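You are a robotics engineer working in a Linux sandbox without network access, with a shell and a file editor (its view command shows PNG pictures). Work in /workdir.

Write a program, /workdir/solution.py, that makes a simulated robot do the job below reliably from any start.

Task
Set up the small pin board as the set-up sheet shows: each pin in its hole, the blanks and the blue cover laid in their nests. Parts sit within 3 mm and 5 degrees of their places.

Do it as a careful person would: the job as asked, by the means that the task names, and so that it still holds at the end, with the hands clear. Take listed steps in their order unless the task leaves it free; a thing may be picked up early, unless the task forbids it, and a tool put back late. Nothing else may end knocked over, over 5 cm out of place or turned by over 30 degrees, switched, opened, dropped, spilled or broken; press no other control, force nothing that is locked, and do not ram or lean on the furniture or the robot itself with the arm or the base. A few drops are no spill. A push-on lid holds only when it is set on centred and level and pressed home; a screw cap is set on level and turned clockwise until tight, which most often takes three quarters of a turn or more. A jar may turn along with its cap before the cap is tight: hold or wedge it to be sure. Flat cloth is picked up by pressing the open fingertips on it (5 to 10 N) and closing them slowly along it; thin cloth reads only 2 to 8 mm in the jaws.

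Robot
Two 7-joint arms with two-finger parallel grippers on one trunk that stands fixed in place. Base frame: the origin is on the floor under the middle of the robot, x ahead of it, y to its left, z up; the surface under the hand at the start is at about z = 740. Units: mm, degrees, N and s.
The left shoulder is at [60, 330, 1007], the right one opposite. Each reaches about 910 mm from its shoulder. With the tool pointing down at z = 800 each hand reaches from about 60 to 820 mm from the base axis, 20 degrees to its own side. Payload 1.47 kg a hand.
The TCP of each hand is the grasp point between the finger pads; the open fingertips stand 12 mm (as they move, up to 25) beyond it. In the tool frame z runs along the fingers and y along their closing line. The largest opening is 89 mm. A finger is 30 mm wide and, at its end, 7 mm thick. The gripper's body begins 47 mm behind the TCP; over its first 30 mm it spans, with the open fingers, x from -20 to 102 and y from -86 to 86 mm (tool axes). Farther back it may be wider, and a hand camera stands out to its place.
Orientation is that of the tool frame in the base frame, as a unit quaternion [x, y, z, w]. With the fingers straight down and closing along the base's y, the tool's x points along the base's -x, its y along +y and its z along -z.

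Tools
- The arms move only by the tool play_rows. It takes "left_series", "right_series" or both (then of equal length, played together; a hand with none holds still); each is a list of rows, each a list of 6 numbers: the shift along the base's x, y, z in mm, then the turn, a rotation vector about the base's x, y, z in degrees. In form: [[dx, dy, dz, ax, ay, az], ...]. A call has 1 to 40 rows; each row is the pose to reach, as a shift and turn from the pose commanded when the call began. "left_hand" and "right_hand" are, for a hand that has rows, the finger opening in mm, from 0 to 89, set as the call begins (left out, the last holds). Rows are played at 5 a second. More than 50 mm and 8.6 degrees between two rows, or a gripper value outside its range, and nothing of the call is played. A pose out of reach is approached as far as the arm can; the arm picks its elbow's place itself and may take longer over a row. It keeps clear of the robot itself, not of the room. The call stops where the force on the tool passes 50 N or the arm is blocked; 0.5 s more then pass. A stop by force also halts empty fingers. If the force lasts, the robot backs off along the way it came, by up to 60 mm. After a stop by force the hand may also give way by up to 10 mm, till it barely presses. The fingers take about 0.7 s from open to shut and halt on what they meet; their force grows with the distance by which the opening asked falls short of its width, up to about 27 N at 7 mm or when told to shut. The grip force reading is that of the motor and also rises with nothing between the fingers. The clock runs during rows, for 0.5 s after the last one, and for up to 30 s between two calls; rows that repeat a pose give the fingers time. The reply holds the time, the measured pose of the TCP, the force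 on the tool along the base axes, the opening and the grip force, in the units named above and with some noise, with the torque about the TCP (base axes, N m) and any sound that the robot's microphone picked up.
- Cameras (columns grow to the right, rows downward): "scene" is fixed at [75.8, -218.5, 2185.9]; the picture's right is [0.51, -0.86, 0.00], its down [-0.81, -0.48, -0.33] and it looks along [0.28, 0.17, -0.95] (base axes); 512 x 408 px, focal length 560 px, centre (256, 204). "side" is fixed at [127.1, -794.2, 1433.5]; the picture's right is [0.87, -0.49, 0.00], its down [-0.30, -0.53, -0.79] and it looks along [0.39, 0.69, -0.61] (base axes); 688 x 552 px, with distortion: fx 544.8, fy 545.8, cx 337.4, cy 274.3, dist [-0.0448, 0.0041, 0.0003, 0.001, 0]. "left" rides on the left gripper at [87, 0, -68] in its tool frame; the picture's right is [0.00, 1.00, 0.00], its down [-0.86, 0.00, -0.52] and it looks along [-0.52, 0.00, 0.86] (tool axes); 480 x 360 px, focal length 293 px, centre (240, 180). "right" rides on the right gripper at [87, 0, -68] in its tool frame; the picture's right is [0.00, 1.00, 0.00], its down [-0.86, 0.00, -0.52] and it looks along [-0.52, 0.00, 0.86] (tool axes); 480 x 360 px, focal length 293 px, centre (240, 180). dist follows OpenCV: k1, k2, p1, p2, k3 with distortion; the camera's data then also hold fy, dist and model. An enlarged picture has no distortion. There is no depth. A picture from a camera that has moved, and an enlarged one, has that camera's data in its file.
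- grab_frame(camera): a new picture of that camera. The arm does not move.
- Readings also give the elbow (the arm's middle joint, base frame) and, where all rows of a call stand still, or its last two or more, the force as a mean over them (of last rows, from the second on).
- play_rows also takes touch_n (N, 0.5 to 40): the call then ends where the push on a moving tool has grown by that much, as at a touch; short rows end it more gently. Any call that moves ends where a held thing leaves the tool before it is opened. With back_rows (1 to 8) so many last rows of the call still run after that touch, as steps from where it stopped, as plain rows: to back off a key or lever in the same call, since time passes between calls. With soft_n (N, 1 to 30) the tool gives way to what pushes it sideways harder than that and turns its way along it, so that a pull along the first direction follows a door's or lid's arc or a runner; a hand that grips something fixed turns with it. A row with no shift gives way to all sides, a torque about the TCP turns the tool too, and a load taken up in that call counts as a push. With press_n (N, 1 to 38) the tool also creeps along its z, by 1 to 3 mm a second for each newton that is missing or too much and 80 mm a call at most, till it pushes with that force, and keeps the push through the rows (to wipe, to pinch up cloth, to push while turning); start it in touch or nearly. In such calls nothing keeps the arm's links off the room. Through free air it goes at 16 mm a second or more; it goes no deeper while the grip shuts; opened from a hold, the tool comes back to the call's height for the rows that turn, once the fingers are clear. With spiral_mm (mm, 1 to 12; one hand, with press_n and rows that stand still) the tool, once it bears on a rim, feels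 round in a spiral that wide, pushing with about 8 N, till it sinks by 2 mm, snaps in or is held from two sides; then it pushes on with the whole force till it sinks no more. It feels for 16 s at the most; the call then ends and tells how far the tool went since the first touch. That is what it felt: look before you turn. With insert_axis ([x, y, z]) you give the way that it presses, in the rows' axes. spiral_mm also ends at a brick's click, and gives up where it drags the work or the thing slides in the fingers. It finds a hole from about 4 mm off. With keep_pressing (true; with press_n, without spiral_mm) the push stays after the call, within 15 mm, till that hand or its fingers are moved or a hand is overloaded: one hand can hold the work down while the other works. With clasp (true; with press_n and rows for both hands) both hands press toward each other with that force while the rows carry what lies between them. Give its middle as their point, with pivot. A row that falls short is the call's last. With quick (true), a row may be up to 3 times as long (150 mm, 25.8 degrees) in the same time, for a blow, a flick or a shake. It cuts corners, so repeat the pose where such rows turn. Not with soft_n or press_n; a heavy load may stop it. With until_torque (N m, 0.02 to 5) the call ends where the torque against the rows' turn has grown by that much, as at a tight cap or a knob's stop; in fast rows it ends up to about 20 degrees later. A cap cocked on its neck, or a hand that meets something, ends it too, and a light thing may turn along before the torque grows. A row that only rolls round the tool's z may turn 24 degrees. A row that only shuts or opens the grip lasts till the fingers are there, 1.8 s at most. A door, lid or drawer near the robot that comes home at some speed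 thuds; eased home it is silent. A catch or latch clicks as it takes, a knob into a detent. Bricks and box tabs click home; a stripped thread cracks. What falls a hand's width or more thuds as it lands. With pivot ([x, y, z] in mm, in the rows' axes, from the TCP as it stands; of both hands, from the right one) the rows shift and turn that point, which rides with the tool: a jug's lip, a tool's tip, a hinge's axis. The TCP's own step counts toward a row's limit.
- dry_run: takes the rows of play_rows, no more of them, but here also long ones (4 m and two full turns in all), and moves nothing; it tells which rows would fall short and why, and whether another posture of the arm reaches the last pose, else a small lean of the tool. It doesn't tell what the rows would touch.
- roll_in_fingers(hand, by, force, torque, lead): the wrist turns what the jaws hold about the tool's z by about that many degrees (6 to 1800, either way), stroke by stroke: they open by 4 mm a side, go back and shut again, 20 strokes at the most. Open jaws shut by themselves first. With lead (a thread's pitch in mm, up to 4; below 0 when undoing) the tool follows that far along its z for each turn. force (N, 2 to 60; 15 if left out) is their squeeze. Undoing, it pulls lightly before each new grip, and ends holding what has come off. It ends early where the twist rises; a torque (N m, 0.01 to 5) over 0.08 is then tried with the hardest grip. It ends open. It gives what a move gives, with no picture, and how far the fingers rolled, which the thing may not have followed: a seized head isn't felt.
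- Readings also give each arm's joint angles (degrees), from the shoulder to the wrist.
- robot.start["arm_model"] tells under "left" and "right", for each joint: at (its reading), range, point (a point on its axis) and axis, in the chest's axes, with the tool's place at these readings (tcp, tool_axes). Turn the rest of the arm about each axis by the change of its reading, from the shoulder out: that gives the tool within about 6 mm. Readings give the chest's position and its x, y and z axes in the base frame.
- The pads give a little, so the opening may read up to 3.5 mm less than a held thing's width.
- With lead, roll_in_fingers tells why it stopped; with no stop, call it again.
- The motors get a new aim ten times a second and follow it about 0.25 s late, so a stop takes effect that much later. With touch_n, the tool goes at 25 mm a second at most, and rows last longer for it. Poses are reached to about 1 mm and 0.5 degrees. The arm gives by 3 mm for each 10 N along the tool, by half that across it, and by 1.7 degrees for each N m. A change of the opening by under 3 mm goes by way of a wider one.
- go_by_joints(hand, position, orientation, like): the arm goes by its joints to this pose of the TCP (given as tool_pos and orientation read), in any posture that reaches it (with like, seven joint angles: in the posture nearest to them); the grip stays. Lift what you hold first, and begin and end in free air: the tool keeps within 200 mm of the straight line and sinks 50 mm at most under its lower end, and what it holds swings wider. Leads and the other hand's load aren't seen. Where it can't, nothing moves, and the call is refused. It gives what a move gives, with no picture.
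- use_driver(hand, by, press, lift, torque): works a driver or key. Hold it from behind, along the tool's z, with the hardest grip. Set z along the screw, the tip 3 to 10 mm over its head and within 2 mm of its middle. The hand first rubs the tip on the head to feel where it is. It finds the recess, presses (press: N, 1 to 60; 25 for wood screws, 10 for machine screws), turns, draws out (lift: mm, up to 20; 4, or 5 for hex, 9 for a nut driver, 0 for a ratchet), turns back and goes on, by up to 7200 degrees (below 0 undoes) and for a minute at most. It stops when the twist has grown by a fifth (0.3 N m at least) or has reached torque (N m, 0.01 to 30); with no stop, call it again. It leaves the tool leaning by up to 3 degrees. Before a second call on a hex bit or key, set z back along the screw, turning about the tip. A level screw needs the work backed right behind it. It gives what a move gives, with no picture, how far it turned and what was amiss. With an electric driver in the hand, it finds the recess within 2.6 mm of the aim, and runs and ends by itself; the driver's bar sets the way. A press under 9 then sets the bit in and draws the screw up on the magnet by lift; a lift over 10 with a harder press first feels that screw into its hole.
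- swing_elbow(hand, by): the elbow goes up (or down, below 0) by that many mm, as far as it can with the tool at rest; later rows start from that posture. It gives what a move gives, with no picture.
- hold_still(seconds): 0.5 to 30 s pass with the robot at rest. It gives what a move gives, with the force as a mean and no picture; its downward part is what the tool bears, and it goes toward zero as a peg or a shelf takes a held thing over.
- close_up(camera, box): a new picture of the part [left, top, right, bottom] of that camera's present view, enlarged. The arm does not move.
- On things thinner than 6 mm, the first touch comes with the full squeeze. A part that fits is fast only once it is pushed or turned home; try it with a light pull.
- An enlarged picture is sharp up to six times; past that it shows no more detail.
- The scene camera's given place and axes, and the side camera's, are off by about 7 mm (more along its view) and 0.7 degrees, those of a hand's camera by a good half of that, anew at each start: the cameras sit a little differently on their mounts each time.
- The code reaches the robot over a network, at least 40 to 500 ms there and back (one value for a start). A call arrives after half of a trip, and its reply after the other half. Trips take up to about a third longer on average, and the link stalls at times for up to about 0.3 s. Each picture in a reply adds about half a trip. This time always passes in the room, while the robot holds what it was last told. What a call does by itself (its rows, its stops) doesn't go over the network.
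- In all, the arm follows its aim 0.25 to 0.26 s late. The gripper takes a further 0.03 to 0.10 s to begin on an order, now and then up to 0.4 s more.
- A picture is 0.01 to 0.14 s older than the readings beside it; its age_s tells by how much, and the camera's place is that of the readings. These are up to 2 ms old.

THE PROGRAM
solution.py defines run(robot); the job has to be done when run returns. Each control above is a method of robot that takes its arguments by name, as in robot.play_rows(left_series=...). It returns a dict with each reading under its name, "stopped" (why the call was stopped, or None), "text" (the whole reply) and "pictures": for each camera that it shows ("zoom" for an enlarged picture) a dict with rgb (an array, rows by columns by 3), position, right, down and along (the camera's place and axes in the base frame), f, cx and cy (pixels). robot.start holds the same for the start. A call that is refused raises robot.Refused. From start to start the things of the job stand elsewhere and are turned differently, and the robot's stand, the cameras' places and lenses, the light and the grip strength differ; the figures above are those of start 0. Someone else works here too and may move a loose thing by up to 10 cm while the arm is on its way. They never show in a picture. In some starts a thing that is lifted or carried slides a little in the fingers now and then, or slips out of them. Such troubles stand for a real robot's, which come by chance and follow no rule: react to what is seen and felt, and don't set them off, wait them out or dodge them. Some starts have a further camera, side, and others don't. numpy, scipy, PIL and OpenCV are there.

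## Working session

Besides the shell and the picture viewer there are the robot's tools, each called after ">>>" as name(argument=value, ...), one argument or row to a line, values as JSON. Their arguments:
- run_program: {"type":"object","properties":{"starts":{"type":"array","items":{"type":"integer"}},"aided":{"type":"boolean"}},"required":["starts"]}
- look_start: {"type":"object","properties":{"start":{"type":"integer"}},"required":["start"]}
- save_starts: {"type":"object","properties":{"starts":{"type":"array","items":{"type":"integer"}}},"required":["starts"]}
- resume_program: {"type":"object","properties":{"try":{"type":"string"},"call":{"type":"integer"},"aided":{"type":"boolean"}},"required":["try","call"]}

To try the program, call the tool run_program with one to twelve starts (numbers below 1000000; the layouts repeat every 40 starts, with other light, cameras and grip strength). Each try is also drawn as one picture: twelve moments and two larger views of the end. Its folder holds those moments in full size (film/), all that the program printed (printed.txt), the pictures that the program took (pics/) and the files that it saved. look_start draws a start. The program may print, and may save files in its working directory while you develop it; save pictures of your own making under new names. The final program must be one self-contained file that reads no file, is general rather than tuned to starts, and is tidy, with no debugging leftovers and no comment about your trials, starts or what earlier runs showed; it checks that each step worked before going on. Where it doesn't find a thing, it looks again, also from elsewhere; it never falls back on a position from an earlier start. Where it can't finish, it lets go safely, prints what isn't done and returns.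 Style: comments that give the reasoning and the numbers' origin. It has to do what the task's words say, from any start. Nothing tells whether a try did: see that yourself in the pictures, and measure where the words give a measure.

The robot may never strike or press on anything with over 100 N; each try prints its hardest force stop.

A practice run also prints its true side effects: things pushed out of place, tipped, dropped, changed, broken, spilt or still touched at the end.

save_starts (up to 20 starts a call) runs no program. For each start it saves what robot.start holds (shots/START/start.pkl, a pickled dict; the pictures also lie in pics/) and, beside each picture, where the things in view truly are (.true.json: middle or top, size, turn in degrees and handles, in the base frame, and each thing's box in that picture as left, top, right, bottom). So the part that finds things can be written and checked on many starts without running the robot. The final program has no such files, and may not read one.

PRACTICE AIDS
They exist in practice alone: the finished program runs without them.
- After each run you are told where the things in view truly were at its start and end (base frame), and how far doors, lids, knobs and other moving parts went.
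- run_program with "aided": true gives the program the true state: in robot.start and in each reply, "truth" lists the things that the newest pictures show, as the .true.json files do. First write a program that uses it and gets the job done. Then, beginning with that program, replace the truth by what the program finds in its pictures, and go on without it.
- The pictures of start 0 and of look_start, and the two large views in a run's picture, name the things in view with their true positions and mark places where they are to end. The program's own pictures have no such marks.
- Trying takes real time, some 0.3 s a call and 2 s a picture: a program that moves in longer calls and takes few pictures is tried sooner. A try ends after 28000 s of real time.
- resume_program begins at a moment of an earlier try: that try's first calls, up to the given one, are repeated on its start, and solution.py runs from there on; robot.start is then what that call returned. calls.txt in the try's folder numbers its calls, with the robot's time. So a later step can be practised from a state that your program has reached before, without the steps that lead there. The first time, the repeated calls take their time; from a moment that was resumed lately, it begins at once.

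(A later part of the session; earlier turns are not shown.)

```bash
cd /workdir && cat src/70_plan.py
```

```text
# ---------------------------------------------------------------------------
# Planning: how to take a thing so that it can also be set down
# ---------------------------------------------------------------------------

@dataclass(eq=False)
class Place:
    """Where a thing is to go."""
    name: str
    shape: object
    pose: Pose
    entry: float = BOARD_Z                   # below this height it is between pins or in a hole
    leeway: np.ndarray = (0.0, 0.0, 0.0)     # it comes down this far off the pins


def pin_place(board, hole):
    return Place(f"pin in {hole}", PIN, Pose.flat(*board.out(HOLES[hole])[:2], SEAT_Z - PIN.tip))


PIN_HOLES = "A6 B7 D7  G6 H7 J7  A2 B3 D3  G2 J2".split()


def places_on(board):
    """All that the set-up sheet asks for, in the order of the step card."""
    pin_tops = SEAT_Z + PIN_LENGTH

    def nest(shape, end_pin, side_pin, layer=0):
        # The part lies with its left end against one pin and its far side against two.
        middle = (HOLES[end_pin][0] + PIN_RADIUS + shape.length / 2,
                  HOLES[side_pin][1] - PIN_RADIUS - shape.width / 2, shape.height * (layer + 1))
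        return Place(f"{'second ' * layer}{shape.name}", shape, board @ Pose.flat(*middle),
                     pin_tops, board.R @ [2.2, -3.5, 0.0])

    over_pins = board @ Pose.flat(*(HOLES["G2"] + HOLES["J2"]) / 2 + UP * PIERCED.height)
    return [*(pin_place(board, hole) for hole in PIN_HOLES),
            nest(STRIP, "A6", "B7"), nest(STRIP, "A6", "B7", layer=1),
            nest(NOTCHED, "G6", "H7"), nest(NOTCHED, "G6", "H7", layer=1),
            Place(PIERCED.name, PIERCED, over_pins, pin_tops),
            nest(COVER, "A2", "B3")]


def lies_flush(thing, others):
    """Whether this is a blank with no room under its edges."""
    edges = thing.pose.out([[0, y * thing.shape.width / 2, -6] for y in (1.2, -1.2)])
    return thing.shape not in (PIN, COVER) and clearance(edges, others) < 0


def pinch(point, axes, depth, width):
    """The tool pose whose pads close on point, with their lowest corner depth below it."""
    sine, cosine = -axes[2, 0], -axes[2, 2]
    # A tilted pad dips in with one corner; point is to be in the middle of what it covers.
    x = np.sign(sine) * max(PAD_HALF_WIDTH - max(depth, 2) / 2 / max(abs(sine), 1e-6), 0)
    z = tip_reach(width) - (depth - (PAD_HALF_WIDTH - abs(x)) * abs(sine)) / cosine
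    return Pose(point - axes @ [x, 0, z], axes)


def grasps(thing, others):
    """The tool poses that take a thing, as (cost, key, pose). Grasps with one key hold it alike."""
    shape, pose = thing.shape, thing.pose
    if shape is not PIN:
        # On a rib a blank can be gripped 7 mm deep. On a flat surface only the pads' corners get down
        # to it, as the fingertips stand out beyond the pads; and corners hold it only near its middle.
        if lies_flush(thing, others):
            depth, leans, offsets = -0.5, (15, -15, 30, -30), (0, 5, -5)
        else:
            depth, leans, offsets = 7.0, (0, 15, -15, 30, -30), (0, 25, -25, 42, -42)
        for spin, lean, x in product((0, 180), leans, offsets):
            middle = pose.out([x, 0, -shape.height / 2])
            yield (abs(lean) / 12 + abs(x) / 10, (spin, lean, x),
                   pinch(middle, pose.R @ pointing_down(spin, lean), depth, shape.width))
        return
    for spin, lean in product(range(0, 360, 15 if pose.tilt < 8 else 180), range(-105, 106, 15)):
        axes = pose.R @ pointing_down(spin, lean)
        if axes[2, 2] > -0.48:          # over 61 degrees from straight down
            continue
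        if pose.tilt < 70 and abs(lean) <= 45:      # by the head, with the pads over its top 25 mm
            yield (lean / 22) ** 2, (lean,), Pose(pose.out(UP * (PIN.top - 15)) - 15 * axes[:, 2], axes)
        if pose.tilt > 45:                          # across the body, 1.5 mm clear of what it lies on
            for z in (15, 21, 5, -7):
                yield abs(z - 15) / 15, (lean, z), pinch(pose.out(UP * z), axes, PIN_RADIUS - 1.5, PIN.width)


def crowding(points, things):
    """0 with 12 mm to spare, up to 4 for each thing that is nearer, infinite under 1 mm."""
    middle = points.mean(axis=0)
    radius = np.linalg.norm(points - middle, axis=1).max() + 12
    gaps = np.array([thing.distance(points).min() for thing in things if thing.distance(middle) < radius])
    if (gaps < 1).any() or points[:, 2].min() < TABLE_Z + 1:
        return np.inf
    return 4 * np.sum(ramp(gaps, 12, 0) ** 2)


def openings(shape):
    """Finger openings to go down with, as (cost, opening): less room needs a better aim."""
    return [(cost, shape.width + 2 * room) for cost, room in ((0, 9), (0.6, 5.5), (2, 3))]


def has_room(thing, others):
    """Whether the hand can take a thing without coming very near another."""
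    hand = hand_points(thing.shape.width + 11)
    return any(crowding(pick.out(hand), others) < 4 for _, _, pick in grasps(thing, others))


def letting_go(shape):
    return shape.width + 10


def touch_down(tool, place):
    """The tool's pose when letting go. Fingers that reach below a blank stop 1.5 mm short of what
    it is to lie on: resting on another blank, they would drag that along as they open."""
    pad = tool.out(corners(finger_boxes(place.shape.width)[0]))
    floor = max(place.pose.out(place.shape.hull)[:, 2].min(), BOARD_Z)
    return tool.shifted(UP * max(floor + 1.5 - pad[:, 2].min(), 0))


# Costs add up strain, crowding and slant. Standing up a pin that lies in the open costs about 6.
EASY = 10.0


@dataclass(eq=False)
class Transfer:
    cost: float
    arm: Arm
    opening: float
    pick: Pose
    put: Pose
    place: Place
    goal: Pose      # the place's pose, or one that looks the same


def transfers(thing, places, arms, others, limit=np.inf):
    """The ways to bring a thing to one of the places at a cost under the limit, best first."""
    shape = thing.shape
    spins = [Pose.flat(0, 0, 0, spin) for spin in range(0, 360, 15 if shape is PIN else shape.symmetry)]
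    # At its place, the hand does come down on the board, and beside the first blank of a stack.
    beside = [other for other in others if shape is PIN or other.shape is not BOARD]

    def best(options, further_cost, most):
        """The cheapest of (cost, ...) options; the slow further cost is worked out only where it matters."""
        choice = (most,)
        for cost, *option in sorted(options, key=lambda option: option[0]):
            if cost >= choice[0]:
                break
            choice = min(choice, (cost + further_cost(*option), *option), key=lambda option: option[0])
        return choice

    def turning(a, b):
        return np.linalg.norm(turn_of(a.R @ b.R.T)) / 400

    def room_to_pick(pick, opening):
        return crowding(pick.out(hand_points(opening)), others)

    def room_to_put(put, place, goal):
        if abs(put.R[2, 1]) > 0.2 or put.axis[2] > -0.48:
            return np.inf
        return crowding(put.out(hand_points(letting_go(shape))), beside)

    alike = {}
    for cost, key, pick in grasps(thing, others):
        alike.setdefault(key, []).append((cost, pick))
    ways = []
    for arm, picks in product(arms, alike.values()):
        pick_cost, *taking = best([(cost + arm.strain(pick) + turning(arm.pose, pick) + narrow, pick, opening)
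                                   for cost, pick in picks for narrow, opening in openings(shape)],
                                  room_to_pick, limit)
        if not taking:
            continue
        pick, opening = taking
        puts = []
        for place, spin in product(places, spins):
            goal = place.pose @ spin
            put = touch_down(goal @ thing.pose.inverse() @ pick, place)
            puts.append((arm.strain(put) + turning(pick, put) + 3 * (1 + put.axis[2]), put, place, goal))
        put_cost, *putting = best(puts, room_to_put, limit - pick_cost)
        if putting:
            ways.append(Transfer(pick_cost + put_cost, arm, opening, pick, *putting))
    return sorted(ways, key=lambda way: way.cost)


def roomy_holes(board, arms, others):
    """The board's spare holes, those first that both arms reach and that have room round them."""
    loose = [other for other in others if other.shape not in (BOARD, BLOCK)]

    def awkwardness(hole):
        spot = board.out(HOLES[hole] + UP * 5)
        strains = [arm.strain(Pose(spot + UP * 45, pointing_down(bearing(spot - arm.shoulder)))) for arm in arms]
        return np.minimum(strains, 6).sum() + 20 * ramp(min(other.distance(spot) for other in loose), 80, 0) ** 2

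    return sorted((hole for hole in HOLES if hole not in PIN_HOLES), key=awkwardness)


def detours(pin, board, arms, others):
    """Groups of places from which a pin can go on to its hole, if one grasp cannot get it there.

    A spare hole passes it to the other arm. A lying pin that the hand cannot take at a slant,
    as it must to stand it up, is first laid on the open board.
    """
    holes = roomy_holes(board, arms, others)
    spares = [pin_place(board, hole) for hole in holes[:6:2]]
    yield spares
    if pin.pose.tilt > 8:
        for hole, yaw in product(holes[:6:2], (90, 270, 180, 0)):
            laid = Thing(PIN, pin_pose(board.out(HOLES[hole] * 0.84 + UP * PIN_RADIUS), heading(yaw)))
            if transfers(laid, spares[:1], arms, others, EASY - 2):
                yield [Place("pin laid on the board", PIN, laid.pose)]


def shoves(thing, arms, others):
    """Strokes of the shut fingers on top of a thing that lies too near another to be gripped.

    Each is (arm, tool pose at the first touch, stroke, how far the thing should go), best first.
    """
    shape, pose = thing.shape, thing.pose
    along = bearing(pose.R @ shape.long_axis)
    top = np.r_[pose.p[:2], thing.hull[:, 2].max()]
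    _, _, grasp = min(grasps(thing, others), key=lambda grasp: grasp[0] + 100 * grasp[2].axis[2])
    hand, hull = grasp.out(hand_points(shape.width + 7)), thing.hull
    ways = []
    for angle, distance in product((90, 270, 0, 180), (6, 10, 15, 22, 32, 45, 65, 90)):
        way = heading(along + angle)
        if any(clearance(hull + way * part, others) < -2 for part in np.linspace(4, distance, 6)):
            continue
        room = crowding(hand + way * distance, others) + distance / 8
        # A pin rolls half as far as the fingers go, and only as long as it stays under their tips.
        rolls = shape is PIN and angle % 180
        for arm, spin, lead in product(arms, (0, 180), (12, 6, 0, -3, -6, -9) if rolls else (0,)):
            touch = Pose(top - way * lead + UP * tip_reach(0), pointing_down(along + angle + spin))
            shift = way * (min(distance, lead + 13) if rolls else distance)
            cost = room + arm.strain(touch) - lead / 3
            if cost < np.inf and crowding(touch.out(hand_points(0)), others) < np.inf:
                ways.append((cost, arm, touch, shift * (2 if rolls else 1), shift))
    return [way[1:] for way in sorted(ways, key=lambda way: way[0])]
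```

```bash
cd /workdir && cat src/80_job.py
```

```text
# ---------------------------------------------------------------------------
# Doing the job
# ---------------------------------------------------------------------------

class Job:
    # Where each hand looks from, on its own side: x, y and the lean that points its camera down.
    # Nearly every spot of the table then shows in two pictures or more.
    STATIONS = [(550, y, 33) for y in (520, 370, 220, 70)] + [(360, y, 12) for y in (70, 220, 370, 520)]
    # Strips come before notched blanks, whose outline they nearly contain.
    STOCK = {PIERCED: 1, STRIP: 2, NOTCHED: 2, COVER: 1, PIN: 11}
    # The task allows 3 mm and 5 degrees; the rest is left for the error of measuring.
    OFF_MM, OFF_DEGREES = 2.2, 3.0
    MOST_STEPS, MOST_SETBACKS = 70, 16      # the job takes 17 steps and a few detours

    def __init__(self, robot):
        self.robot, readings = robot, dict(robot.start)
        self.arms = [Arm(robot, name, readings) for name in ("right", "left")]
        self.at_work = list(self.arms)      # the arms that are not parked
        self.board, self.places = None, []
        self.fixtures, self.things, self.errors = [], [], []

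    def besides(self, thing):
        return self.fixtures + [other for other in self.things if other is not thing]

    # Getting about ---------------------------------------------------------

    def work_with(self, arm):
        """One arm works at a time, while the other is parked."""
        for other in self.at_work[::-1]:
            if other is not arm:
                self.park(other)
        self.at_work = [arm] if arm else []

    def park(self, arm):
        if arm.can_follow([self.aloft(arm.pose), arm.parked]):
            self.travel(arm, arm.parked)
        else:       # a joint's limit bars the straight way; the way by joints may dip by 50 mm
            arm.move(self.aloft(arm.pose.shifted(-UP * 70)).shifted(UP * 70))
        arm.straighten()

    def aloft(self, pose, load=None):
        """The pose, raised till the hand and its load pass over everything."""
        points = hand_points(60)[::4]
        points = pose.out(np.r_[points, load.hull] if load else points)
        rise = max(SAFE_Z - points[:, 2].min(), 0)
        while clearance(points + UP * rise, self.besides(None)) < 15:
            rise += 10
        return pose.shifted(UP * rise)

    def travel(self, arm, *goals, opening=None):
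        """Go straight up, then over the goals.

        Loads go at about 70 mm/s: a pin that slips out at that speed has too little energy to topple.
        """
        aloft = partial(self.aloft, load=arm.load)
        if aloft(arm.pose).p[2] > arm.pose.p[2] + 5:
            arm.move(aloft(arm.pose), pace=0.4)
        waypoints = map(aloft, arm.path(list(map(aloft, goals)), pace=1.7))
        arm.move(*waypoints, pace=0.38 if arm.load else 1.0, opening=opening)

    def lane(self, arm, goal):
        """Waypoints along rows 4 and 5, which have no pins for a part to fall on, as far as they are in easy reach."""
        first, last = self.board.into([arm.pose.p, goal.p])
        ends = np.clip([first[0], last[0]], -BOARD.length / 2 - 40, BOARD.length / 2 + 40)
        poses = [Pose(self.board.out([x, PITCH / 2, last[2]]), goal.R) for x in np.linspace(*ends, int(np.ptp(ends) / 60))]
        return [pose for pose in poses if arm.strain(pose) < arm.strain(goal) + 1]

    def reaches(self, arm, *stops):
        """Ask the robot whether the arm can go down to each (pose, load) in turn."""
        self.work_with(arm)
        goals = [self.aloft(arm.pose)]
        for pose, load in stops:
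            goals += [self.aloft(pose, load), pose, self.aloft(pose, stops[-1][1])]
        return arm.can_follow(goals)

    # Looking ---------------------------------------------------------------

    def tour(self, arm, variant):
        """Pictures of an arm's half of the table; each variant looks from other places."""
        self.work_with(arm)
        dx, dy, z, yaw = [(0, 0, 1025, 0), (-20, 50, 1050, 20), (20, -50, 1040, -20)][variant % 3]
        views = []
        for x, y, lean in self.STATIONS:
            station = Pose(np.array([x + dx, y * arm.side + dy, z]), pointing_down(yaw, lean))
            self.travel(arm, station, opening=0)        # shut, the fingers hide least
            views.append(arm.look())
        return views

    def spot_board(self, arm, variant):
        self.work_with(arm)
        arm.mount = arm.given_mount
        for x, y in np.roll([(480, -80), (420, -170), (540, 0)], variant, axis=0):
            self.travel(arm, Pose(np.array([x, y, 1070.0]), pointing_down(0, 24)), opening=0)
            board = find_board(arm.look())
            if board:
                return board
        raise Failed("the board is not to be seen")

    def get_to_know_the_bench(self, variant):
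        """Find the board, calibrate both cameras on it, and find everything else."""
        for arm in self.at_work:
            arm.unwind()
        self.work_with(None)
        views, board = [], self.spot_board(self.arms[0], variant)
        for arm in self.arms:
            views += self.tour(arm, variant)
            for yaw in np.array([45, -45, -135]) * arm.side:
                self.travel(arm, Pose(board.p + [-20, 70 * arm.side, 140], pointing_down(yaw, 5)))
                views.append(arm.look())
            board = calibrate(views, board)
            arm.cast = colour_cast([view for view in views if view.arm is arm], board)
        self.board, self.places = board, places_on(board)
        self.fixtures = [Thing(BOARD, board), *find_sheets(views, board)]
        self.fixtures += search(views, BLOCK, 1, self.fixtures)
        self.take_stock(views)
        self.fixtures += [Thing(RIB, thing.pose.shifted(-UP * thing.shape.height)) for thing in self.things
                          if thing.shape in (STRIP, NOTCHED, PIERCED) and clearance(thing.hull, self.fixtures[:1]) > 1]

    def survey(self, variant):
        self.work_with(None)
        self.take_stock([view for arm in self.arms for view in self.tour(arm, variant)])

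    def take_stock(self, views):
        """Keep the things that are still where they were, and search for the others."""
        def still_there(thing):
            covered = clearance(thing.pose.p[None] + UP, self.besides(thing)) < 0
            if covered or sum(view.shows(thing.hull).mean() for view in views) < 1.5:
                return True         # too little is seen of its place to say otherwise
            seen = Thing(thing.shape, fit(views, thing.shape, thing.pose, LEVEL))
            return (np.linalg.norm(seen.hull - thing.hull, axis=1).max() < 3
                    and likeness(views, seen.shape, seen.pose) > (DOUBTFUL if thing.shape is PIN else LIKELY))

        self.things = list(filter(still_there, self.things))
        for shape, count in self.STOCK.items():
            missing = count - sum(thing.shape is shape for thing in self.things)
            self.things += search(views, shape, missing, self.besides(None), self.errors)

    def inspect(self, arm, thing):
        """Look at a thing from above it and bring its pose up to date."""
        shape, pose = thing.shape, thing.pose
        views = [arm.look(thing.hull)]
        # From afar, a fallen pin's head is not always told from its spigot.
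        guesses = [pose, pin_pose(pose.p, -pose.axis)] if shape is PIN and pose.tilt > 30 else [pose]
        if rest(shape, pose):       # at a known height, one picture tells where it is
            seen = max((settle(views, shape, guess) for guess in guesses), key=lambda seen: seen.merit)
        else:
            sideways = arm.pose.R[:, 1] * np.sign(arm.pose.R[:, 1] @ (self.board.p - arm.pose.p))
            self.travel(arm, arm.pose.shifted(70 * sideways))
            seen = locate(views + [arm.look(thing.hull)], shape, *guesses)
        if seen.merit < (DOUBTFUL if shape is PIN else LIKELY):
            raise Failed(f"the {shape.name} is not where it was", thing)
        thing.pose, thing.merit = seen.pose, seen.merit

    @staticmethod
    def measure_load(arm):
        """See how the load sits: it may have slid or turned between the pads, but not across them."""
        load = arm.load
        view = arm.look(arm.pose.out(load.hull))
        expected = view.tool @ load.pose
        slides = [(x, 0, 0) for x in (0, 4, -4, 8, -8)] + [(0, 0, z) for z in (-5, 5, 10, 15)]
        poses = [fit([view], load.shape, view.tool @ load.pose.shifted(slide), (6, 0.6, 6, 0.6, 3, 0.6), view.tool.R)
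                 for slide in slides]
        # A slide along the line of sight hardly shows, so of like fits the nearer is taken.
        seen = max(poses, key=lambda pose: likeness([view], load.shape, pose) - np.linalg.norm(pose.p - expected.p) / 100)
        load.merit = likeness([view], load.shape, seen)
        if load.merit < DOUBTFUL:
            raise Failed(f"the {load.shape.name} does not sit right in the fingers")
        load.pose = view.tool.inverse() @ seen

    # Handling --------------------------------------------------------------

    def pick_up(self, thing, way):
        """Look again and grip, unless the thing, seen from close by, needs another grasp."""
        arm, in_hand = way.arm, way.pick.inverse() @ thing.pose
        self.travel(arm, way.pick.shifted(UP * 60), opening=80)
        self.inspect(arm, thing)
        pick = thing.pose @ in_hand.inverse()
        turned = np.linalg.norm(turn_of(pick.R @ way.pick.R.T))
        if turned > 30 or clearance(pick.out(hand_points(way.opening)), self.besides(thing)) < 0:
            return
        hover = 1.5 * lies_flush(thing, self.besides(thing))        # the last of the way is then felt
        self.travel(arm, pick, opening=way.opening)
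        arm.align(self.aloft(pick), within=1.5)
        arm.lower(pick.shifted(UP * hover))
        arm.align(pick.shifted(UP * hover), within=0.9)
        if hover:
            arm.bear_evenly(hover + 4)
        arm.grip(thing, in_hand)

    def set_down(self, way):
        """Carry the load over its place, measure it, and let it down till it is borne."""
        arm, place, load = way.arm, way.place, way.arm.load
        depth = place.entry - way.goal.out(load.shape.hull)[:, 2].min()

        def home():
            return touch_down(way.goal @ load.pose.inverse(), place)

        def above_entry(gap):
            return (way.goal @ load.pose.inverse()).shifted(UP * (depth + gap) + place.leeway)

        def is_home():
            # A pin on a hole's rim is 14 mm too high, a part on the pins more.
            return arm.pose.p[2] < home().p[2] + 5

        self.travel(arm, *([] if load.shape is PIN else self.lane(arm, above_entry(22))), above_entry(22))
        arm.lower(above_entry(22))
        self.measure_load(arm)
        if clearance(home().out(hand_points(load.shape.width)), self.besides(None)) < -0.5:
            raise Failed(f"the {load.shape.name} has slid too far to be set down")
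        if np.any(place.leeway):
            # Come down clear of the pins, then go up to them, short of a hair.
            arm.align(above_entry(5), within=1.0)
            arm.lower(home().shifted(UP * 5 + place.leeway))
            self.measure_load(arm)
            arm.align(home().shifted(UP * 3 + 0.12 * place.leeway))
            if load.shape is COVER:
                arm.press(3, 3)
            else:
                arm.align(home().shifted(0.12 * place.leeway))
        else:
            arm.align(above_entry(5))
            arm.press(8 if load.shape is PIN and depth > 5 else 4, depth + 5)
            if not is_home():
                arm.press(10, 6, spiral_mm=4)
        if not is_home():
            raise Failed(f"the {place.name} did not go home")

    def transfer(self, thing, way):
        arm = way.arm
        self.pick_up(thing, way)
        if not arm.load:
            return
        taken_at = arm.pose
        self.things.remove(thing)
        try:
            self.set_down(way)
        except Failed:
            if arm.load:        # put it back rather than drop it
                self.travel(arm, taken_at)
                arm.lower(taken_at.shifted(UP * 12))
                arm.align(taken_at.shifted(UP * 12), within=0.9)
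                arm.press(4, 14)
            # What slipped right over its place may well have landed in it.
            if arm.load or np.linalg.norm((arm.pose.p - way.put.p)[:2]) > 8:
                raise
        arm.set_fingers(letting_go(thing.shape))
        thing.pose, thing.moves = way.place.pose, thing.moves + 1
        self.things.append(thing)
        self.travel(arm, arm.pose.shifted(UP * 60))
        arm.set_fingers(80)
        self.inspect(arm, thing)

    def shove(self, thing, arm, touch, stroke, shift):
        self.travel(arm, touch.shifted(UP * 60), opening=80)
        before = thing.pose
        self.inspect(arm, thing)
        touch = thing.pose @ before.inverse() @ touch
        self.travel(arm, touch, opening=0)
        arm.lower(touch.shifted(UP * 8))
        arm.align(touch.shifted(UP * 8))
        arm.press(5, 8)
        arm.play(arm.path([arm.pose.shifted(stroke)], pace=0.08), press_n=5)
        thing.pose = thing.pose.shifted(shift)
        self.travel(arm, arm.pose.shifted(UP * 60))
        arm.set_fingers(80)
        self.inspect(arm, thing)

    def let_go(self):
        """Open the fingers where they are, and lift them clear."""
        for arm in self.at_work:
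            arm.set_fingers(min(arm.opening + 10, 89))
            arm.move(self.aloft(arm.pose), pace=0.3)

    # The course of the job -------------------------------------------------

    def sort_out(self):
        """The places that are still empty, and the things that are not in a place."""
        def sits_in(thing, place):
            off = place.pose.inverse() @ thing.pose
            turned = 0 if thing.shape is PIN else abs(wrap(off.yaw, thing.shape.symmetry))
            return (thing.shape is place.shape and np.linalg.norm(off.p[:2]) < self.OFF_MM
                    and abs(off.p[2]) < 2.5 and max(turned, off.tilt) < self.OFF_DEGREES)

        empty, loose = [], list(self.things)
        for place in self.places:
            thing = next((thing for thing in loose if sits_in(thing, place)), None)
            if thing:
                loose.remove(thing)
            else:
                empty.append(place)
        return empty, loose

    def options(self, place, loose):
        """What can be done toward filling a place, best first, as (arm, stops on its way, action)."""
        def priority(thing):
            distance = np.linalg.norm(thing.pose.p - place.pose.p)
            if thing.shape is not PIN or distance < 45:
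                return distance - 10000
            # Most pins lie on the left, so those that the right arm reaches are kept for the right
            # half of the board. Standing pins go first, to make room round fallen ones.
            right_half = np.sign(self.board.into(place.pose.p)[0])
            return right_half * np.linalg.norm(thing.pose.p - self.arms[0].shoulder) + 1000 * (thing.pose.tilt > 8)

        def moving(thing, places, limit=np.inf):
            loose_others = [other for other in loose if other is not thing]
            places = [each for each in places if clearance(each.pose.out(each.shape.hull), loose_others) > 1]
            for way in transfers(thing, places, self.arms, self.besides(thing), limit)[:6]:
                load = Thing(thing.shape, way.pick.inverse() @ thing.pose)
                yield way.arm, [(way.pick, None), (way.put, load)], partial(self.transfer, thing, way)

        def by_detour(pin, limit=np.inf):
            if pin.moves < (2 if limit == EASY else 5):     # more would be going round in circles
                for places in detours(pin, self.board, self.arms, self.besides(pin)):
                    yield from moving(pin, places, limit)

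        candidates = sorted((thing for thing in loose if thing.shape is place.shape), key=priority)
        pins = [thing for thing in candidates if thing.shape is PIN]
        # A fallen pin needs much room. It goes as soon as it has that, as pins set later may hem it in.
        for pin in pins:
            if pin.pose.tilt > 8 and has_room(pin, self.besides(pin)):
                yield from moving(pin, [place], EASY)
                yield from by_detour(pin, EASY)
        for thing in candidates:
            yield from moving(thing, [place])
        for pin in pins:
            yield from by_detour(pin)
        for thing in candidates:
            if thing.shape is not PIN or thing.pose.tilt > 70:
                for arm, touch, *stroke in shoves(thing, self.arms, self.besides(thing))[:4]:
                    yield arm, [(touch, None)], partial(self.shove, thing, arm, touch, *stroke)

    def advance(self, place, loose):
        for arm, stops, action in self.options(place, loose):
            if self.reaches(arm, *stops):
                return action()
        raise Failed(f"no way found to place the {place.name}", *(thing for thing in loose if thing.shape is place.shape))

    def check_the_board(self):
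        """Look the whole board over, as later steps may have disturbed earlier ones."""
        arm, views = self.at_work[0], []
        for x, y in ((-70, 100), (10, 100), (10, -50), (-70, -50)):
            self.travel(arm, Pose(self.board.p + [x, y * arm.side, 200], pointing_down(0, 24)), opening=0)
            views.append(arm.look())
        self.take_stock(views)

    def run(self):
        setbacks, unsure = 0, True
        for _ in range(self.MOST_STEPS):
            try:
                if unsure:
                    self.let_go()
                    (self.survey if self.board else self.get_to_know_the_bench)(setbacks)
                    unsure = False
                empty, loose = self.sort_out()
                if empty:
                    self.advance(empty[0], loose)
                    continue
                self.check_the_board()
                if not self.sort_out()[0]:
                    break
            except (Failed, self.robot.Refused) as setback:
                print(f"Looking again: {setback}")
                setbacks, unsure = setbacks + 1, True
                self.errors += getattr(setback, "mistaken", ())
                self.things = [thing for thing in self.things if thing not in self.errors]
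                if setbacks > self.MOST_SETBACKS:
                    break
        try:
            self.let_go()
            self.work_with(None)
        except (Failed, self.robot.Refused) as setback:
            print(f"Could not park the arms: {setback}")
        undone = [place.name for place in self.sort_out()[0]] if self.board else ["everything; no board found"]
        print("Not done: " + ", ".join(undone) if undone else "The board is set up.")


def run(robot):
    Job(robot).run()
```

```bash
cd /workdir && cat tmp/dev.py tmp/stress.py tmp/S.sh tmp/L.sh tmp/V.py tmp/off.py tmp/ed.py
```

```text
# ---- development harness (never part of the final file)
import pickle, time, traceback
np.set_printoptions(suppress=True,precision=1,linewidth=250)
LOG=open('log.txt','w'); T0=time.time(); G={'t':0,'n':0,'truth':None}
def log(*a): print(f"{G['t']:.0f}",*a,file=LOG,flush=True)
class Spy:
    def __init__(s,r): s.r=r; s.start=r.start; s.Refused=r.Refused
    def __getattr__(s,n):
        def f(**k):
            try: r=getattr(s.r,n)(**k)
            except s.r.Refused as e: log('REFUSED',n,e); raise
            G['truth']=r.get('truth',G['truth']); G['t']=r.get('time_s',G['t'])
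            if n=='dry_run':
                if 'fall short' in r['text']: log('DRY',r['text'][:300].replace('\n',' '))
                elif 'every row is in reach' not in r['text']: log('DRY?',r['text'][:300].replace('\n',' '))
            elif n in('play_rows','go_by_joints'):
                a=k.get('hand') or ('left' if 'left_series' in k else 'right')
                o={x:y for x,y in k.items() if not x.endswith('series') and x not in('position','orientation','like','insert_axis')}
                log('   .',a[0],len(k.get(a+'_series',[])),o,np.array(r[a+'_tool_pos']),'op',r[a+'_opening'],'F',np.array(r[a+'_wrist_force']),'J',np.array(r[a+'_joint angles']).round(),'el',round(r[a+'_elbow'][2]),(r['stopped'] or '')[:90])
            return r
        return f
def _wrap(cls,name,post=None,pre=None):
    o=getattr(cls,name)
    def f(*a,**k):
        x=pre(*a,**k) if pre else None
        try: r=o(*a,**k)
        except Failed as e:
            log('FAIL in',name,e); raise
        if post: post(r,x,*a,**k)
        return r
    setattr(cls,name,staticmethod(f) if isinstance(cls.__dict__[name],staticmethod) else f)
def _dump(v,x,*a,**k):
    G['n']+=1
    pickle.dump(dict(png=cv2.imencode('.png',v.rgb)[1],f=v.f,cx=v.centre[0]+.5,cy=v.centre[1]+.5,arm=v.arm.name,p=v.tool.p,R=v.tool.R,opening=v.opening,cast=v.arm.cast,gm=(v.arm.given_mount.p,v.arm.given_mount.R),m=(v.arm.mount.p,v.arm.mount.R),truth=G['truth']),open(f"v{G['n']:03d}.pkl",'wb'))
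def _true(shape,pose):
    T=[t for t in G['truth'] or [] if shape.name in t['name']]
    if not T: return ''
    t=min(T,key=lambda t:np.linalg.norm(pose.p-t['centre'])); return f"err {pose.p-t['centre']} tilt {pose.tilt:.0f}/{t['tilt']}"
def _t(t): return f"{t.shape.name} {t.pose.p} tilt {t.pose.tilt:.0f} yaw {t.pose.yaw:.0f} m {t.merit:.2f}"
def _rec(kind,*things):
    with open('fits.pk','ab') as f: pickle.dump((G['n'],kind,[(t.shape.name,t.pose.p,t.pose.R,t.merit) for t in things]),f)
def _stock(r,x,s,views):
    log('STOCK v',G['n']-len(views)+1,G['n'],len(s.things),len(s.fixtures),f'real {time.time()-T0:.0f}'); _rec('scene',*s.besides(None))
    for t in s.things:
        if t not in x: log('  +',_t(t),_true(t.shape,t.pose))
    for t in x:
        if t not in s.things: log('  -',_t(t))
def _insp(r,x,s,arm,t):
    _rec('inspect',t); log(' inspect v',G['n'],_t(t),'moved',t.pose.p-x.p,_true(t.shape,t.pose))
def _meas(r,x,arm):
    l=arm.load
    _rec('held',Thing(l.shape,arm.pose@l.pose,l.merit)); log(' held v',G['n'],f'm {l.merit:.2f} slid',l.pose.p-x.p,turn_of(l.pose.R@x.R.T),_true(l.shape,arm.pose@l.pose))
_wrap(Arm,'look',_dump)
_wrap(Job,'take_stock',_stock,lambda s,v:list(s.things))
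_wrap(Job,'inspect',_insp,lambda s,a,t:(_rec('expect',t),t.pose)[1])
_wrap(Job,'measure_load',_meas,lambda a:(_rec('expect',Thing(a.load.shape,a.pose@a.load.pose)),a.load.pose)[1])
_wrap(Job,'transfer',pre=lambda s,t,w:log('MOVE',_t(t),'->',w.place.name,w.arm.name,f'cost {w.cost:.1f} op {w.opening} tilts {180-w.pick.tilt:.0f} {180-w.put.tilt:.0f} camz {w.pick.R[2,0]:.1f}'))
_wrap(Job,'shove',pre=lambda s,t,a,touch,st,sh:log('SHOVE',_t(t),a.name,st,sh))
_wrap(Job,'advance',pre=lambda s,p,l:_rec('scene',*s.besides(None)))
_wrap(Job,'survey'); _wrap(Job,'get_to_know_the_bench'); _wrap(Job,'check_the_board')
_print=print
def print(*a,**k):
    if 'file' in k: return _print(*a,**k)
    log('PRINT',*a); _print(str(a[0]).replace('Looking again: ','').replace('the ','')[:50])
def run(robot):
    j=Job(Spy(robot))
    try: j.run()
    except Exception: log(traceback.format_exc()); raise
    if j.board: log('END',f'real {time.time()-T0:.0f} cpu {time.process_time():.0f} pics',G['n'],'board',*j.board.p.round(2),round(j.board.yaw,2))
Job.MOST_SETBACKS=5
# practice only: let things fall at random moments of a carry, to exercise the recovery
_play=Arm.play; RNG={}
def _dropping(self,poses,opening=None,**o):
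    rng=RNG.setdefault(0,np.random.default_rng(int(abs(self.robot.start['left_tool_pos'][0])*10)))
    if self.load and 'press_n' not in o and len(poses)>2 and RNG.get('n',0)<5 and rng.random()<len(poses)*(.003 if self.load.shape is PIN else .008):
        k=int(rng.integers(0,len(poses)-1)); RNG['n']=RNG.get('n',0)+1; load,self.load=self.load,None; log('INDUCED')
        if k: _play(self,poses[:k])
        _play(self,poses[k:k+3],load.shape.width+3.5); self.load=load
        return _play(self,[self.pose]*3,0)
    return _play(self,poses,opening,**o)
Arm.play=_dropping; Job.MOST_SETBACKS=10
#!/bin/bash
# S.sh run start : setbacks and what the surveys changed
grep -v -e '   \. ' -e 'FAIL in' /workdir/runs/$1_start$2/log.txt | grep -e STOCK -e '^[0-9]*   [+-] ' -e PRINT -e SHOVE -e DRY | awk '/STOCK/{n++} n>1 || /m 0\.[45]/ || /STOCK|PRINT|SHOVE|DRY/' | sed -E 's/ +/ /g; s/Looking again: //; s/ real [0-9]+//' | cut -c1-${3:-120}
#!/bin/bash
# L.sh run start from to [all]
if [ -n "$5" ]; then awk -v a=$3 -v b=$4 '$1>=a && $1<=b' /workdir/runs/$1_start$2/log.txt | sed -E 's/ J \[[^]]*\] el [0-9]+//; s/ +/ /g' | cut -c1-170
else awk -v a=$3 -v b=$4 '$1>=a && $1<=b' /workdir/runs/$1_start$2/log.txt | grep -v -e '   \. ' -e 'FAIL in' | sed -E 's/ +/ /g'| cut -c1-170; fi
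# V.py run start size cols n... : pictures with the fits made in them
exec(open('/workdir/tmp/off.py').read())
run,s,size,cols=sys.argv[1:5]; d=f'/workdir/runs/{run}_start{s}'; F=fits(d); ims=[]
for n in map(int,sys.argv[5:]):
    v=load(d,f'v{n:03d}')[f'v{n:03d}']; im=v.rgb.copy(); k=int(size)/480; im=cv2.resize(im,None,fx=k,fy=k,interpolation=cv2.INTER_CUBIC if k>1 else cv2.INTER_AREA)
    for m,kind,ts in F:
        if m==n and kind in('held','inspect'):
            for p in v.project(seen_edges(v,ts[0].shape,ts[0].pose)[0]):
                q=((p+.5)*k-.5).round().astype(int)
                if 0<=q[0]<im.shape[1] and 0<=q[1]<im.shape[0]: im[q[1],q[0]]=(255,0,0)
    ims.append(label(im,n))
tile(ims,int(cols))
import glob,pickle,os,time,sys,numpy as np,cv2
for f in sorted(glob.glob('/workdir/src/*.py')): exec(compile(open(f).read(),f,'exec'))
np.set_printoptions(suppress=True,precision=2,linewidth=200)
class FakeArm: pass
def load(d,pat='*'):
    arms={}; V={}
    fs=sorted(glob.glob(d+'/'+pat+'.pkl'))
    for f in fs:
        p=pickle.load(open(f,'rb'))
        if not isinstance(p,dict) or 'arm' not in p: continue
        if 'png' in p: p['rgb']=cv2.imdecode(p['png'],1)
        a=arms.setdefault(p['arm'],FakeArm()); a.name=p['arm']; a.pose=Pose(p['p'],p['R']); a.opening=p['opening']; a.given_mount=Pose(*p['gm'])
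        if not hasattr(a,'mount') or not np.allclose(p['m'][0],p['gm'][0]): a.mount=Pose(*p['m'])
        a.cast=p.get('cast',np.ones(3))
        v=View(p,a); v.truth=p.get('truth'); v.name=os.path.basename(f)[:-4]; V[v.name]=v
    return V
def ortho(v,c,z,half=(100,100),s=2,yaw=-90):
    u,w=np.meshgrid(np.arange(-half[0],half[0],1/s),np.arange(half[1],-half[1],-1/s))
    return sample(v.rgb,v.project(Pose.flat(c[0],c[1],z,yaw).out(np.stack([u,w,0*u],-1))))
def best_view(V,c):
    return min((v for v in V if sample(v.clear,v.project(np.array(c)+corners([(-30,-30,0),(30,30,0)]))).min()>.9),key=lambda v:np.linalg.norm((v.camera.p-c)[:2])/(v.camera.p-c)[2],default=V[0])
def tile(ims,cols,out='/workdir/tmp/a.png'):
    ims=list(ims)
    while len(ims)%cols: ims.append(0*ims[0])
    cv2.imwrite(out,np.vstack([np.hstack(ims[i:i+cols]) for i in range(0,len(ims),cols)])[:,:,::-1])
def label(im,t):
    im=np.ascontiguousarray(im); cv2.putText(im,str(t),(3,14),0,.45,(255,255,0),1); return im
def draw(v,shape,pose,half=None,size=300,col=(255,0,0),floor=0):
    c=v.project(pose.p); r=(half or np.abs(shape.hull).max()+8)*v.pixels_per_mm(pose.p); s=size/2/r
    M=np.array([[s,0,size/2-s*c[0]],[0,s,size/2-s*c[1]]]); im=cv2.warpAffine(v.rgb,M,(size,size),flags=cv2.INTER_CUBIC)
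    for p in v.project(seen_edges(v,shape,pose)[0]): 
        q=(M@np.r_[p,1]).round().astype(int)
        if (q>=0).all() and (q<size).all(): im[q[1],q[0]]=col; cv2.circle(im,tuple(q),1,col,-1) if size>400 else 0
    return im
def loadcal(s):
    V=load(f'/workdir/runs/008_start{s}'); S=[V[f'v{i:02d}'] for i in range(17)]
    for v in S: v.arm.mount=v.arm.given_mount
    b=calibrate(S,find_board(S[4]) or find_board(S[2]))
    for a in {v.arm for v in S}: a.cast=colour_cast([v for v in S if v.arm is a],b)
    return V,S,b
DS=(0,4,9,17,23,24,26,36)
SH={x.name:x for x in (PIN,STRIP,NOTCHED,PIERCED,COVER,BOARD,BLOCK,RIB,SHEET)}
def fake_arms():
    out=[]
    for n,sd in (('left',1),('right',-1)):
        a=Arm.__new__(Arm); a.name=n; a.side=sd; a.shoulder=np.array([60,330.*sd,1007]); a.readings={n+'_tool_pos':[400,400*sd,1000],n+'_orientation':[1,0,0,0]}; out.append(a)
    return out
def fits(d):
    out=[]
    with open(d+'/fits.pk','rb') as f:
        while True:
            try: n,k,ts=pickle.load(f)
            except EOFError: return out
            out.append((n,k,[Thing(SH[a],Pose(p,R),m) for a,p,R,m in ts]))
def loadn(d,a,b):
    fs=[f'{d}/v{i:03d}.pkl' for i in range(a,b+1)]; last={}
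    for f in sorted(glob.glob(d+'/v*.pkl'))[::-1]:
        p=pickle.load(open(f,'rb')); last.setdefault(p['arm'],p)
        if len(last)==2: break
    out=[]
    for f in fs:
        p=pickle.load(open(f,'rb')); p['rgb']=cv2.imdecode(p['png'],1); a=FakeArm(); a.name=p['arm']; a.pose=Pose(p['p'],p['R']); a.opening=p['opening']
        a.mount=Pose(*last[a.name]['m']); a.cast=last[a.name]['cast']; v=View(p,a); v.truth=p['truth']; out.append(v)
    return out
def mosaic(views,z=762,x=(850,170),y=(560,-640),s=2.):
    xs,ys=np.meshgrid(np.arange(*x,-s),np.arange(*y,-s),indexing='ij'); P=np.stack([xs,ys,0*xs+z],-1)
    acc=np.zeros(P.shape,np.uint8); w=np.full(xs.shape,9.)
    for v in views:
        c=v.camera.p; r=np.hypot(xs-c[0],ys-c[1])/(c[2]-z); m=v.shows(P)&(r<w); acc[m]=sample(v.rgb,v.project(P))[m]; w[m]=r[m]
    return acc
CH={47:48,50:47,51:76,53:47,54:47,56:47,59:51,60:47}
def sub(f,a,b):
    p='/workdir/src/'+[x for x in __import__('os').listdir('/workdir/src') if x.startswith(f)][0]; s=open(p).read()
    assert s.count(a)==1,(f,s.count(a),a); open(p,'w').write(s.replace(a,b))
```

```bash
cd /workdir && tmp/S.sh 024 75 220 | tail -40
```

```text
651 PRINT the strip blank slipped out of the fingers
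700 STOCK v 79 94 17 9
700 + strip blank [ 598.7 -128.7 762. ] tilt 0 yaw 82 m 0.87 err [-0.3 0.3 1. ] tilt 0/0
711 SHOVE strip blank [ 598.7 -128.7 762. ] tilt 0 yaw 82 m 0.87 right [ 4.6 31.7 0. ] [ 4.6 31.7 0. ]
732 PRINT the strip blank is not where it was
782 STOCK v 97 112 17 9
782 + strip blank [ 599.9 -125.7 762. ] tilt 0 yaw 81 m 0.80 err [-0.1 0.3 1. ] tilt 0/0
792 SHOVE strip blank [ 599.9 -125.7 762. ] tilt 0 yaw 81 m 0.80 right [ 4.8 31.6 0. ] [ 4.8 31.6 0. ]
812 PRINT the strip blank is not where it was
862 STOCK v 115 130 17 9
862 + strip blank [ 600.1 -125.3 762. ] tilt 0 yaw 81 m 0.74 err [ 0.1 -0.3 1. ] tilt 0/0
872 SHOVE strip blank [ 600.1 -125.3 762. ] tilt 0 yaw 81 m 0.74 right [ 5. 31.6 0. ] [ 5. 31.6 0. ]
900 PRINT the strip blank is not where it was
949 STOCK v 133 148 17 9
949 + strip blank [ 600.5 -125.5 762. ] tilt 0 yaw 81 m 0.64 err [ 0.5 -0.5 1. ] tilt 0/0
958 SHOVE strip blank [ 600.5 -125.5 762. ] tilt 0 yaw 81 m 0.64 right [ 5.1 31.6 0. ] [ 5.1 31.6 0. ]
982 PRINT the strip blank is not where it was
1032 STOCK v 151 166 17 9
1032 + strip blank [ 600.4 -125.3 762. ] tilt 0 yaw 81 m 0.59 err [ 0.4 -0.3 1. ] tilt 0/0
1060 SHOVE strip blank [ 600.4 -125.3 762. ] tilt 0 yaw 81 m 0.59 right [ 5.1 31.6 0. ] [ 5.1 31.6 0. ]
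1083 PRINT the strip blank is not where it was
1133 STOCK v 169 184 17 9
1133 + strip blank [668.3 221.1 768.5] tilt 4 yaw 92 m 0.61 err [ 29.3 229.1 7.5] tilt 4/0
1182 PRINT the strip blank slipped out of the fingers
1231 STOCK v 187 202 17 9
1231 + pierced blank [569. 138.2 754.1] tilt 10 yaw 79 m 0.67 err [0. 0.2 1.1] tilt 10/10
1231 + strip blank [568.1 133.5 757.8] tilt 4 yaw 78 m 0.54 err [-70.9 141.5 -3.2] tilt 4/0
1231 - pierced blank [670.1 224.7 762. ] tilt 0 yaw 91 m 0.89
1231 SHOVE strip blank [568.1 133.5 757.8] tilt 4 yaw 78 m 0.54 left [14.7 -3. 0. ] [14.7 -3. 0. ]
1285 SHOVE strip blank [585.3 131.1 759. ] tilt 8 yaw 77 m 0.54 left [ 7.2 31.2 0. ] [ 7.2 31.2 0. ]
1312 PRINT the strip blank is not where it was
1362 STOCK v 211 226 17 9
1362 + pierced blank [590.2 158.2 742. ] tilt 0 yaw 82 m 0.82 err [0.2 0.2 1. ] tilt 0/0
1362 + strip blank [ 600.3 -125.6 762. ] tilt 0 yaw 80 m 0.52 err [ 0.3 -0.6 1. ] tilt 0/0
1362 - pierced blank [569. 138.2 754.1] tilt 10 yaw 79 m 0.67
1396 SHOVE strip blank [ 600.3 -125.6 762. ] tilt 0 yaw 80 m 0.52 right [ 5.4 31.5 0. ] [ 5.4 31.5 0. ]
1422 PRINT the strip blank is not where it was
1472 STOCK v 229 244 16 9
1472 PRINT no way found to place the second strip blank
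1501 PRINT Not done: second strip blank, notched blank, second notched blank, pierced blank, blue cover
```

```bash
cd /workdir && tmp/L.sh 024 75 640 735 a | tail -42; python3 tmp/V.py 024 75 480 3 95 96 113 114 131 132
```

```text
660 . r 0 {'hand': 'right'} [ 366. -587.1 1056.4] op 9.7 F [0.3 0.1 0.7] 
662 . r 9 {'right_hand': 0.0} [ 571.7 -571.1 1040.3] op 0.2 F [0.4 0.4 0.6] 
665 . r 7 {'right_hand': 0.0} [ 568. -417.3 1038.8] op 0.2 F [ 0.6 0.6 -0.6] 
667 . r 7 {'right_hand': 0.0} [ 570.6 -272. 1041.7] op 0.2 F [-0.5 0. 0.1] 
669 . r 7 {'right_hand': 0.0} [ 570.4 -118.9 1038.5] op 0.2 F [-0.6 1.3 -0.3] 
671 . r 7 {'right_hand': 0.0} [ 379.4 -119.4 1042.1] op 0.2 F [0.2 1.2 0.3] 
674 . r 7 {'right_hand': 0.0} [ 380.2 -271.5 1040.4] op 0.2 F [ 0.3 0.4 -0.2] 
676 . r 7 {'right_hand': 0.0} [ 379.7 -419.2 1038.2] op 0.2 F [0.1 1. 0.2] 
678 . r 7 {'right_hand': 0.0} [ 380.4 -570. 1041.9] op 0.2 F [0.1 0. 0.7] 
680 . r 5 {} [ 366.2 -588.5 1056. ] op 0.2 F [-0.2 -1.3 -0.5] 
681 . r 0 {'hand': 'right'} [ 366.4 -587.1 1057.5] op 0.2 F [-0.3 -0.2 0.2] 
684 . l 13 {'left_hand': 0.0} [ 571. 470.7 1040.9] op 0.0 F [0. 0.7 0.8] 
687 . l 7 {'left_hand': 0.0} [ 568.7 319.8 1039. ] op 0.0 F [-0.5 -0.1 -0.3] 
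689 . l 7 {'left_hand': 0.0} [ 569.9 168.6 1038.6] op 0.0 F [-0.2 0.4 0.4] 
691 . l 7 {'left_hand': 0.0} [ 570. 20.8 1041.1] op 0.0 F [ 0.2 -0.4 -0.2] 
693 . l 7 {'left_hand': 0.0} [ 379.2 20.1 1039.7] op 0.0 F [ 1.2 -0.4 -0.6] 
696 . l 7 {'left_hand': 0.0} [ 380.6 171.1 1040.4] op 0.0 F [-0.1 -0.5 -0.1] 
698 . l 7 {'left_hand': 0.0} [ 381.1 319.9 1039.6] op 0.0 F [-0.6 -0.2 0.1] 
700 . l 7 {'left_hand': 0.0} [ 380.2 471.1 1041. ] op 0.0 F [0.1 0.5 0.8] 
700 STOCK v 79 94 17 9 real 910
700 + strip blank [ 598.7 -128.7 762. ] tilt 0 yaw 82 m 0.87 err [-0.3 0.3 1. ] tilt 0/0
710 . l 11 {} [ 365.1 585.6 1056.6] op 0.0 F [-0.1 -0.3 -0.2] 
711 . l 0 {'hand': 'left'} [ 366.4 587. 1057.1] op 0.0 F [-0.6 0.3 0. ] 
711 SHOVE strip blank [ 598.7 -128.7 762. ] tilt 0 yaw 82 m 0.87 right [ 4.6 31.7 0. ] [ 4.6 31.7 0. ]
716 . r 21 {'right_hand': 80.0} [ 598.6 -127.8 846.1] op 79.6 F [ 0.8 -0.7 0. ] 
716 inspect v 95 strip blank [ 598.4 -129.1 762. ] tilt 0 yaw 82 m 0.96 moved [-0.3 -0.4 0. ] err [-0.6 -0.1 1. ] tilt 0/0
718 . r 2 {'right_hand': 0.0} [ 598.3 -129.5 844.3] op 0.2 F [ 0.3 -0.4 0.8] 
719 . r 1 {'touch_n': 6} [ 598.5 -129.3 839.3] op 0.2 F [0.6 0.2 0.3] 
720 . r 3 {'touch_n': 6} [ 597.6 -130.3 816.5] op 0.2 F [-0.1 0.1 0.8] 
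722 . r 3 {'touch_n': 6} [ 599.4 -129.1 795.1] op 0.2 F [-0.5 -0.8 0.5] 
723 . r 2 {} [ 598.6 -128.8 795.2] op 0.2 F [ 0.1 0.2 -0.4] 
725 . r 8 {'press_n': 5} [ 600. -128.5 786.1] op 0.2 F [-1.3 -0.5 5.3] 
728 . r 11 {'press_n': 5} [605.6 -98.3 786.4] op 0.2 F [ 0.2 -1.7 3.8] 
729 . r 5 {} [603.9 -97. 840.9] op 0.2 F [-0.8 0.2 0. ] 
730 . r 2 {} [605.2 -98.3 846.6] op 0.2 F [-0.4 -0.3 0.5] 
732 . r 3 {'right_hand': 80.0} [605.2 -98.3 846.6] op 80.3 F [-0.5 0.5 0.1] 
732 FAIL in inspect the strip blank is not where it was
732 FAIL in shove the strip blank is not where it was
732 FAIL in advance the strip blank is not where it was
732 PRINT Looking again: the strip blank is not where it was
734 . r 3 {'right_hand': 89.0} [605.2 -98.3 846.7] op 88.6 F [ 0.1 -1.1 -0.5] 
735 . r 2 {} [605.2 -98.3 846.6] op 88.6 F [-0.8 -0.5 -0.6] 
```

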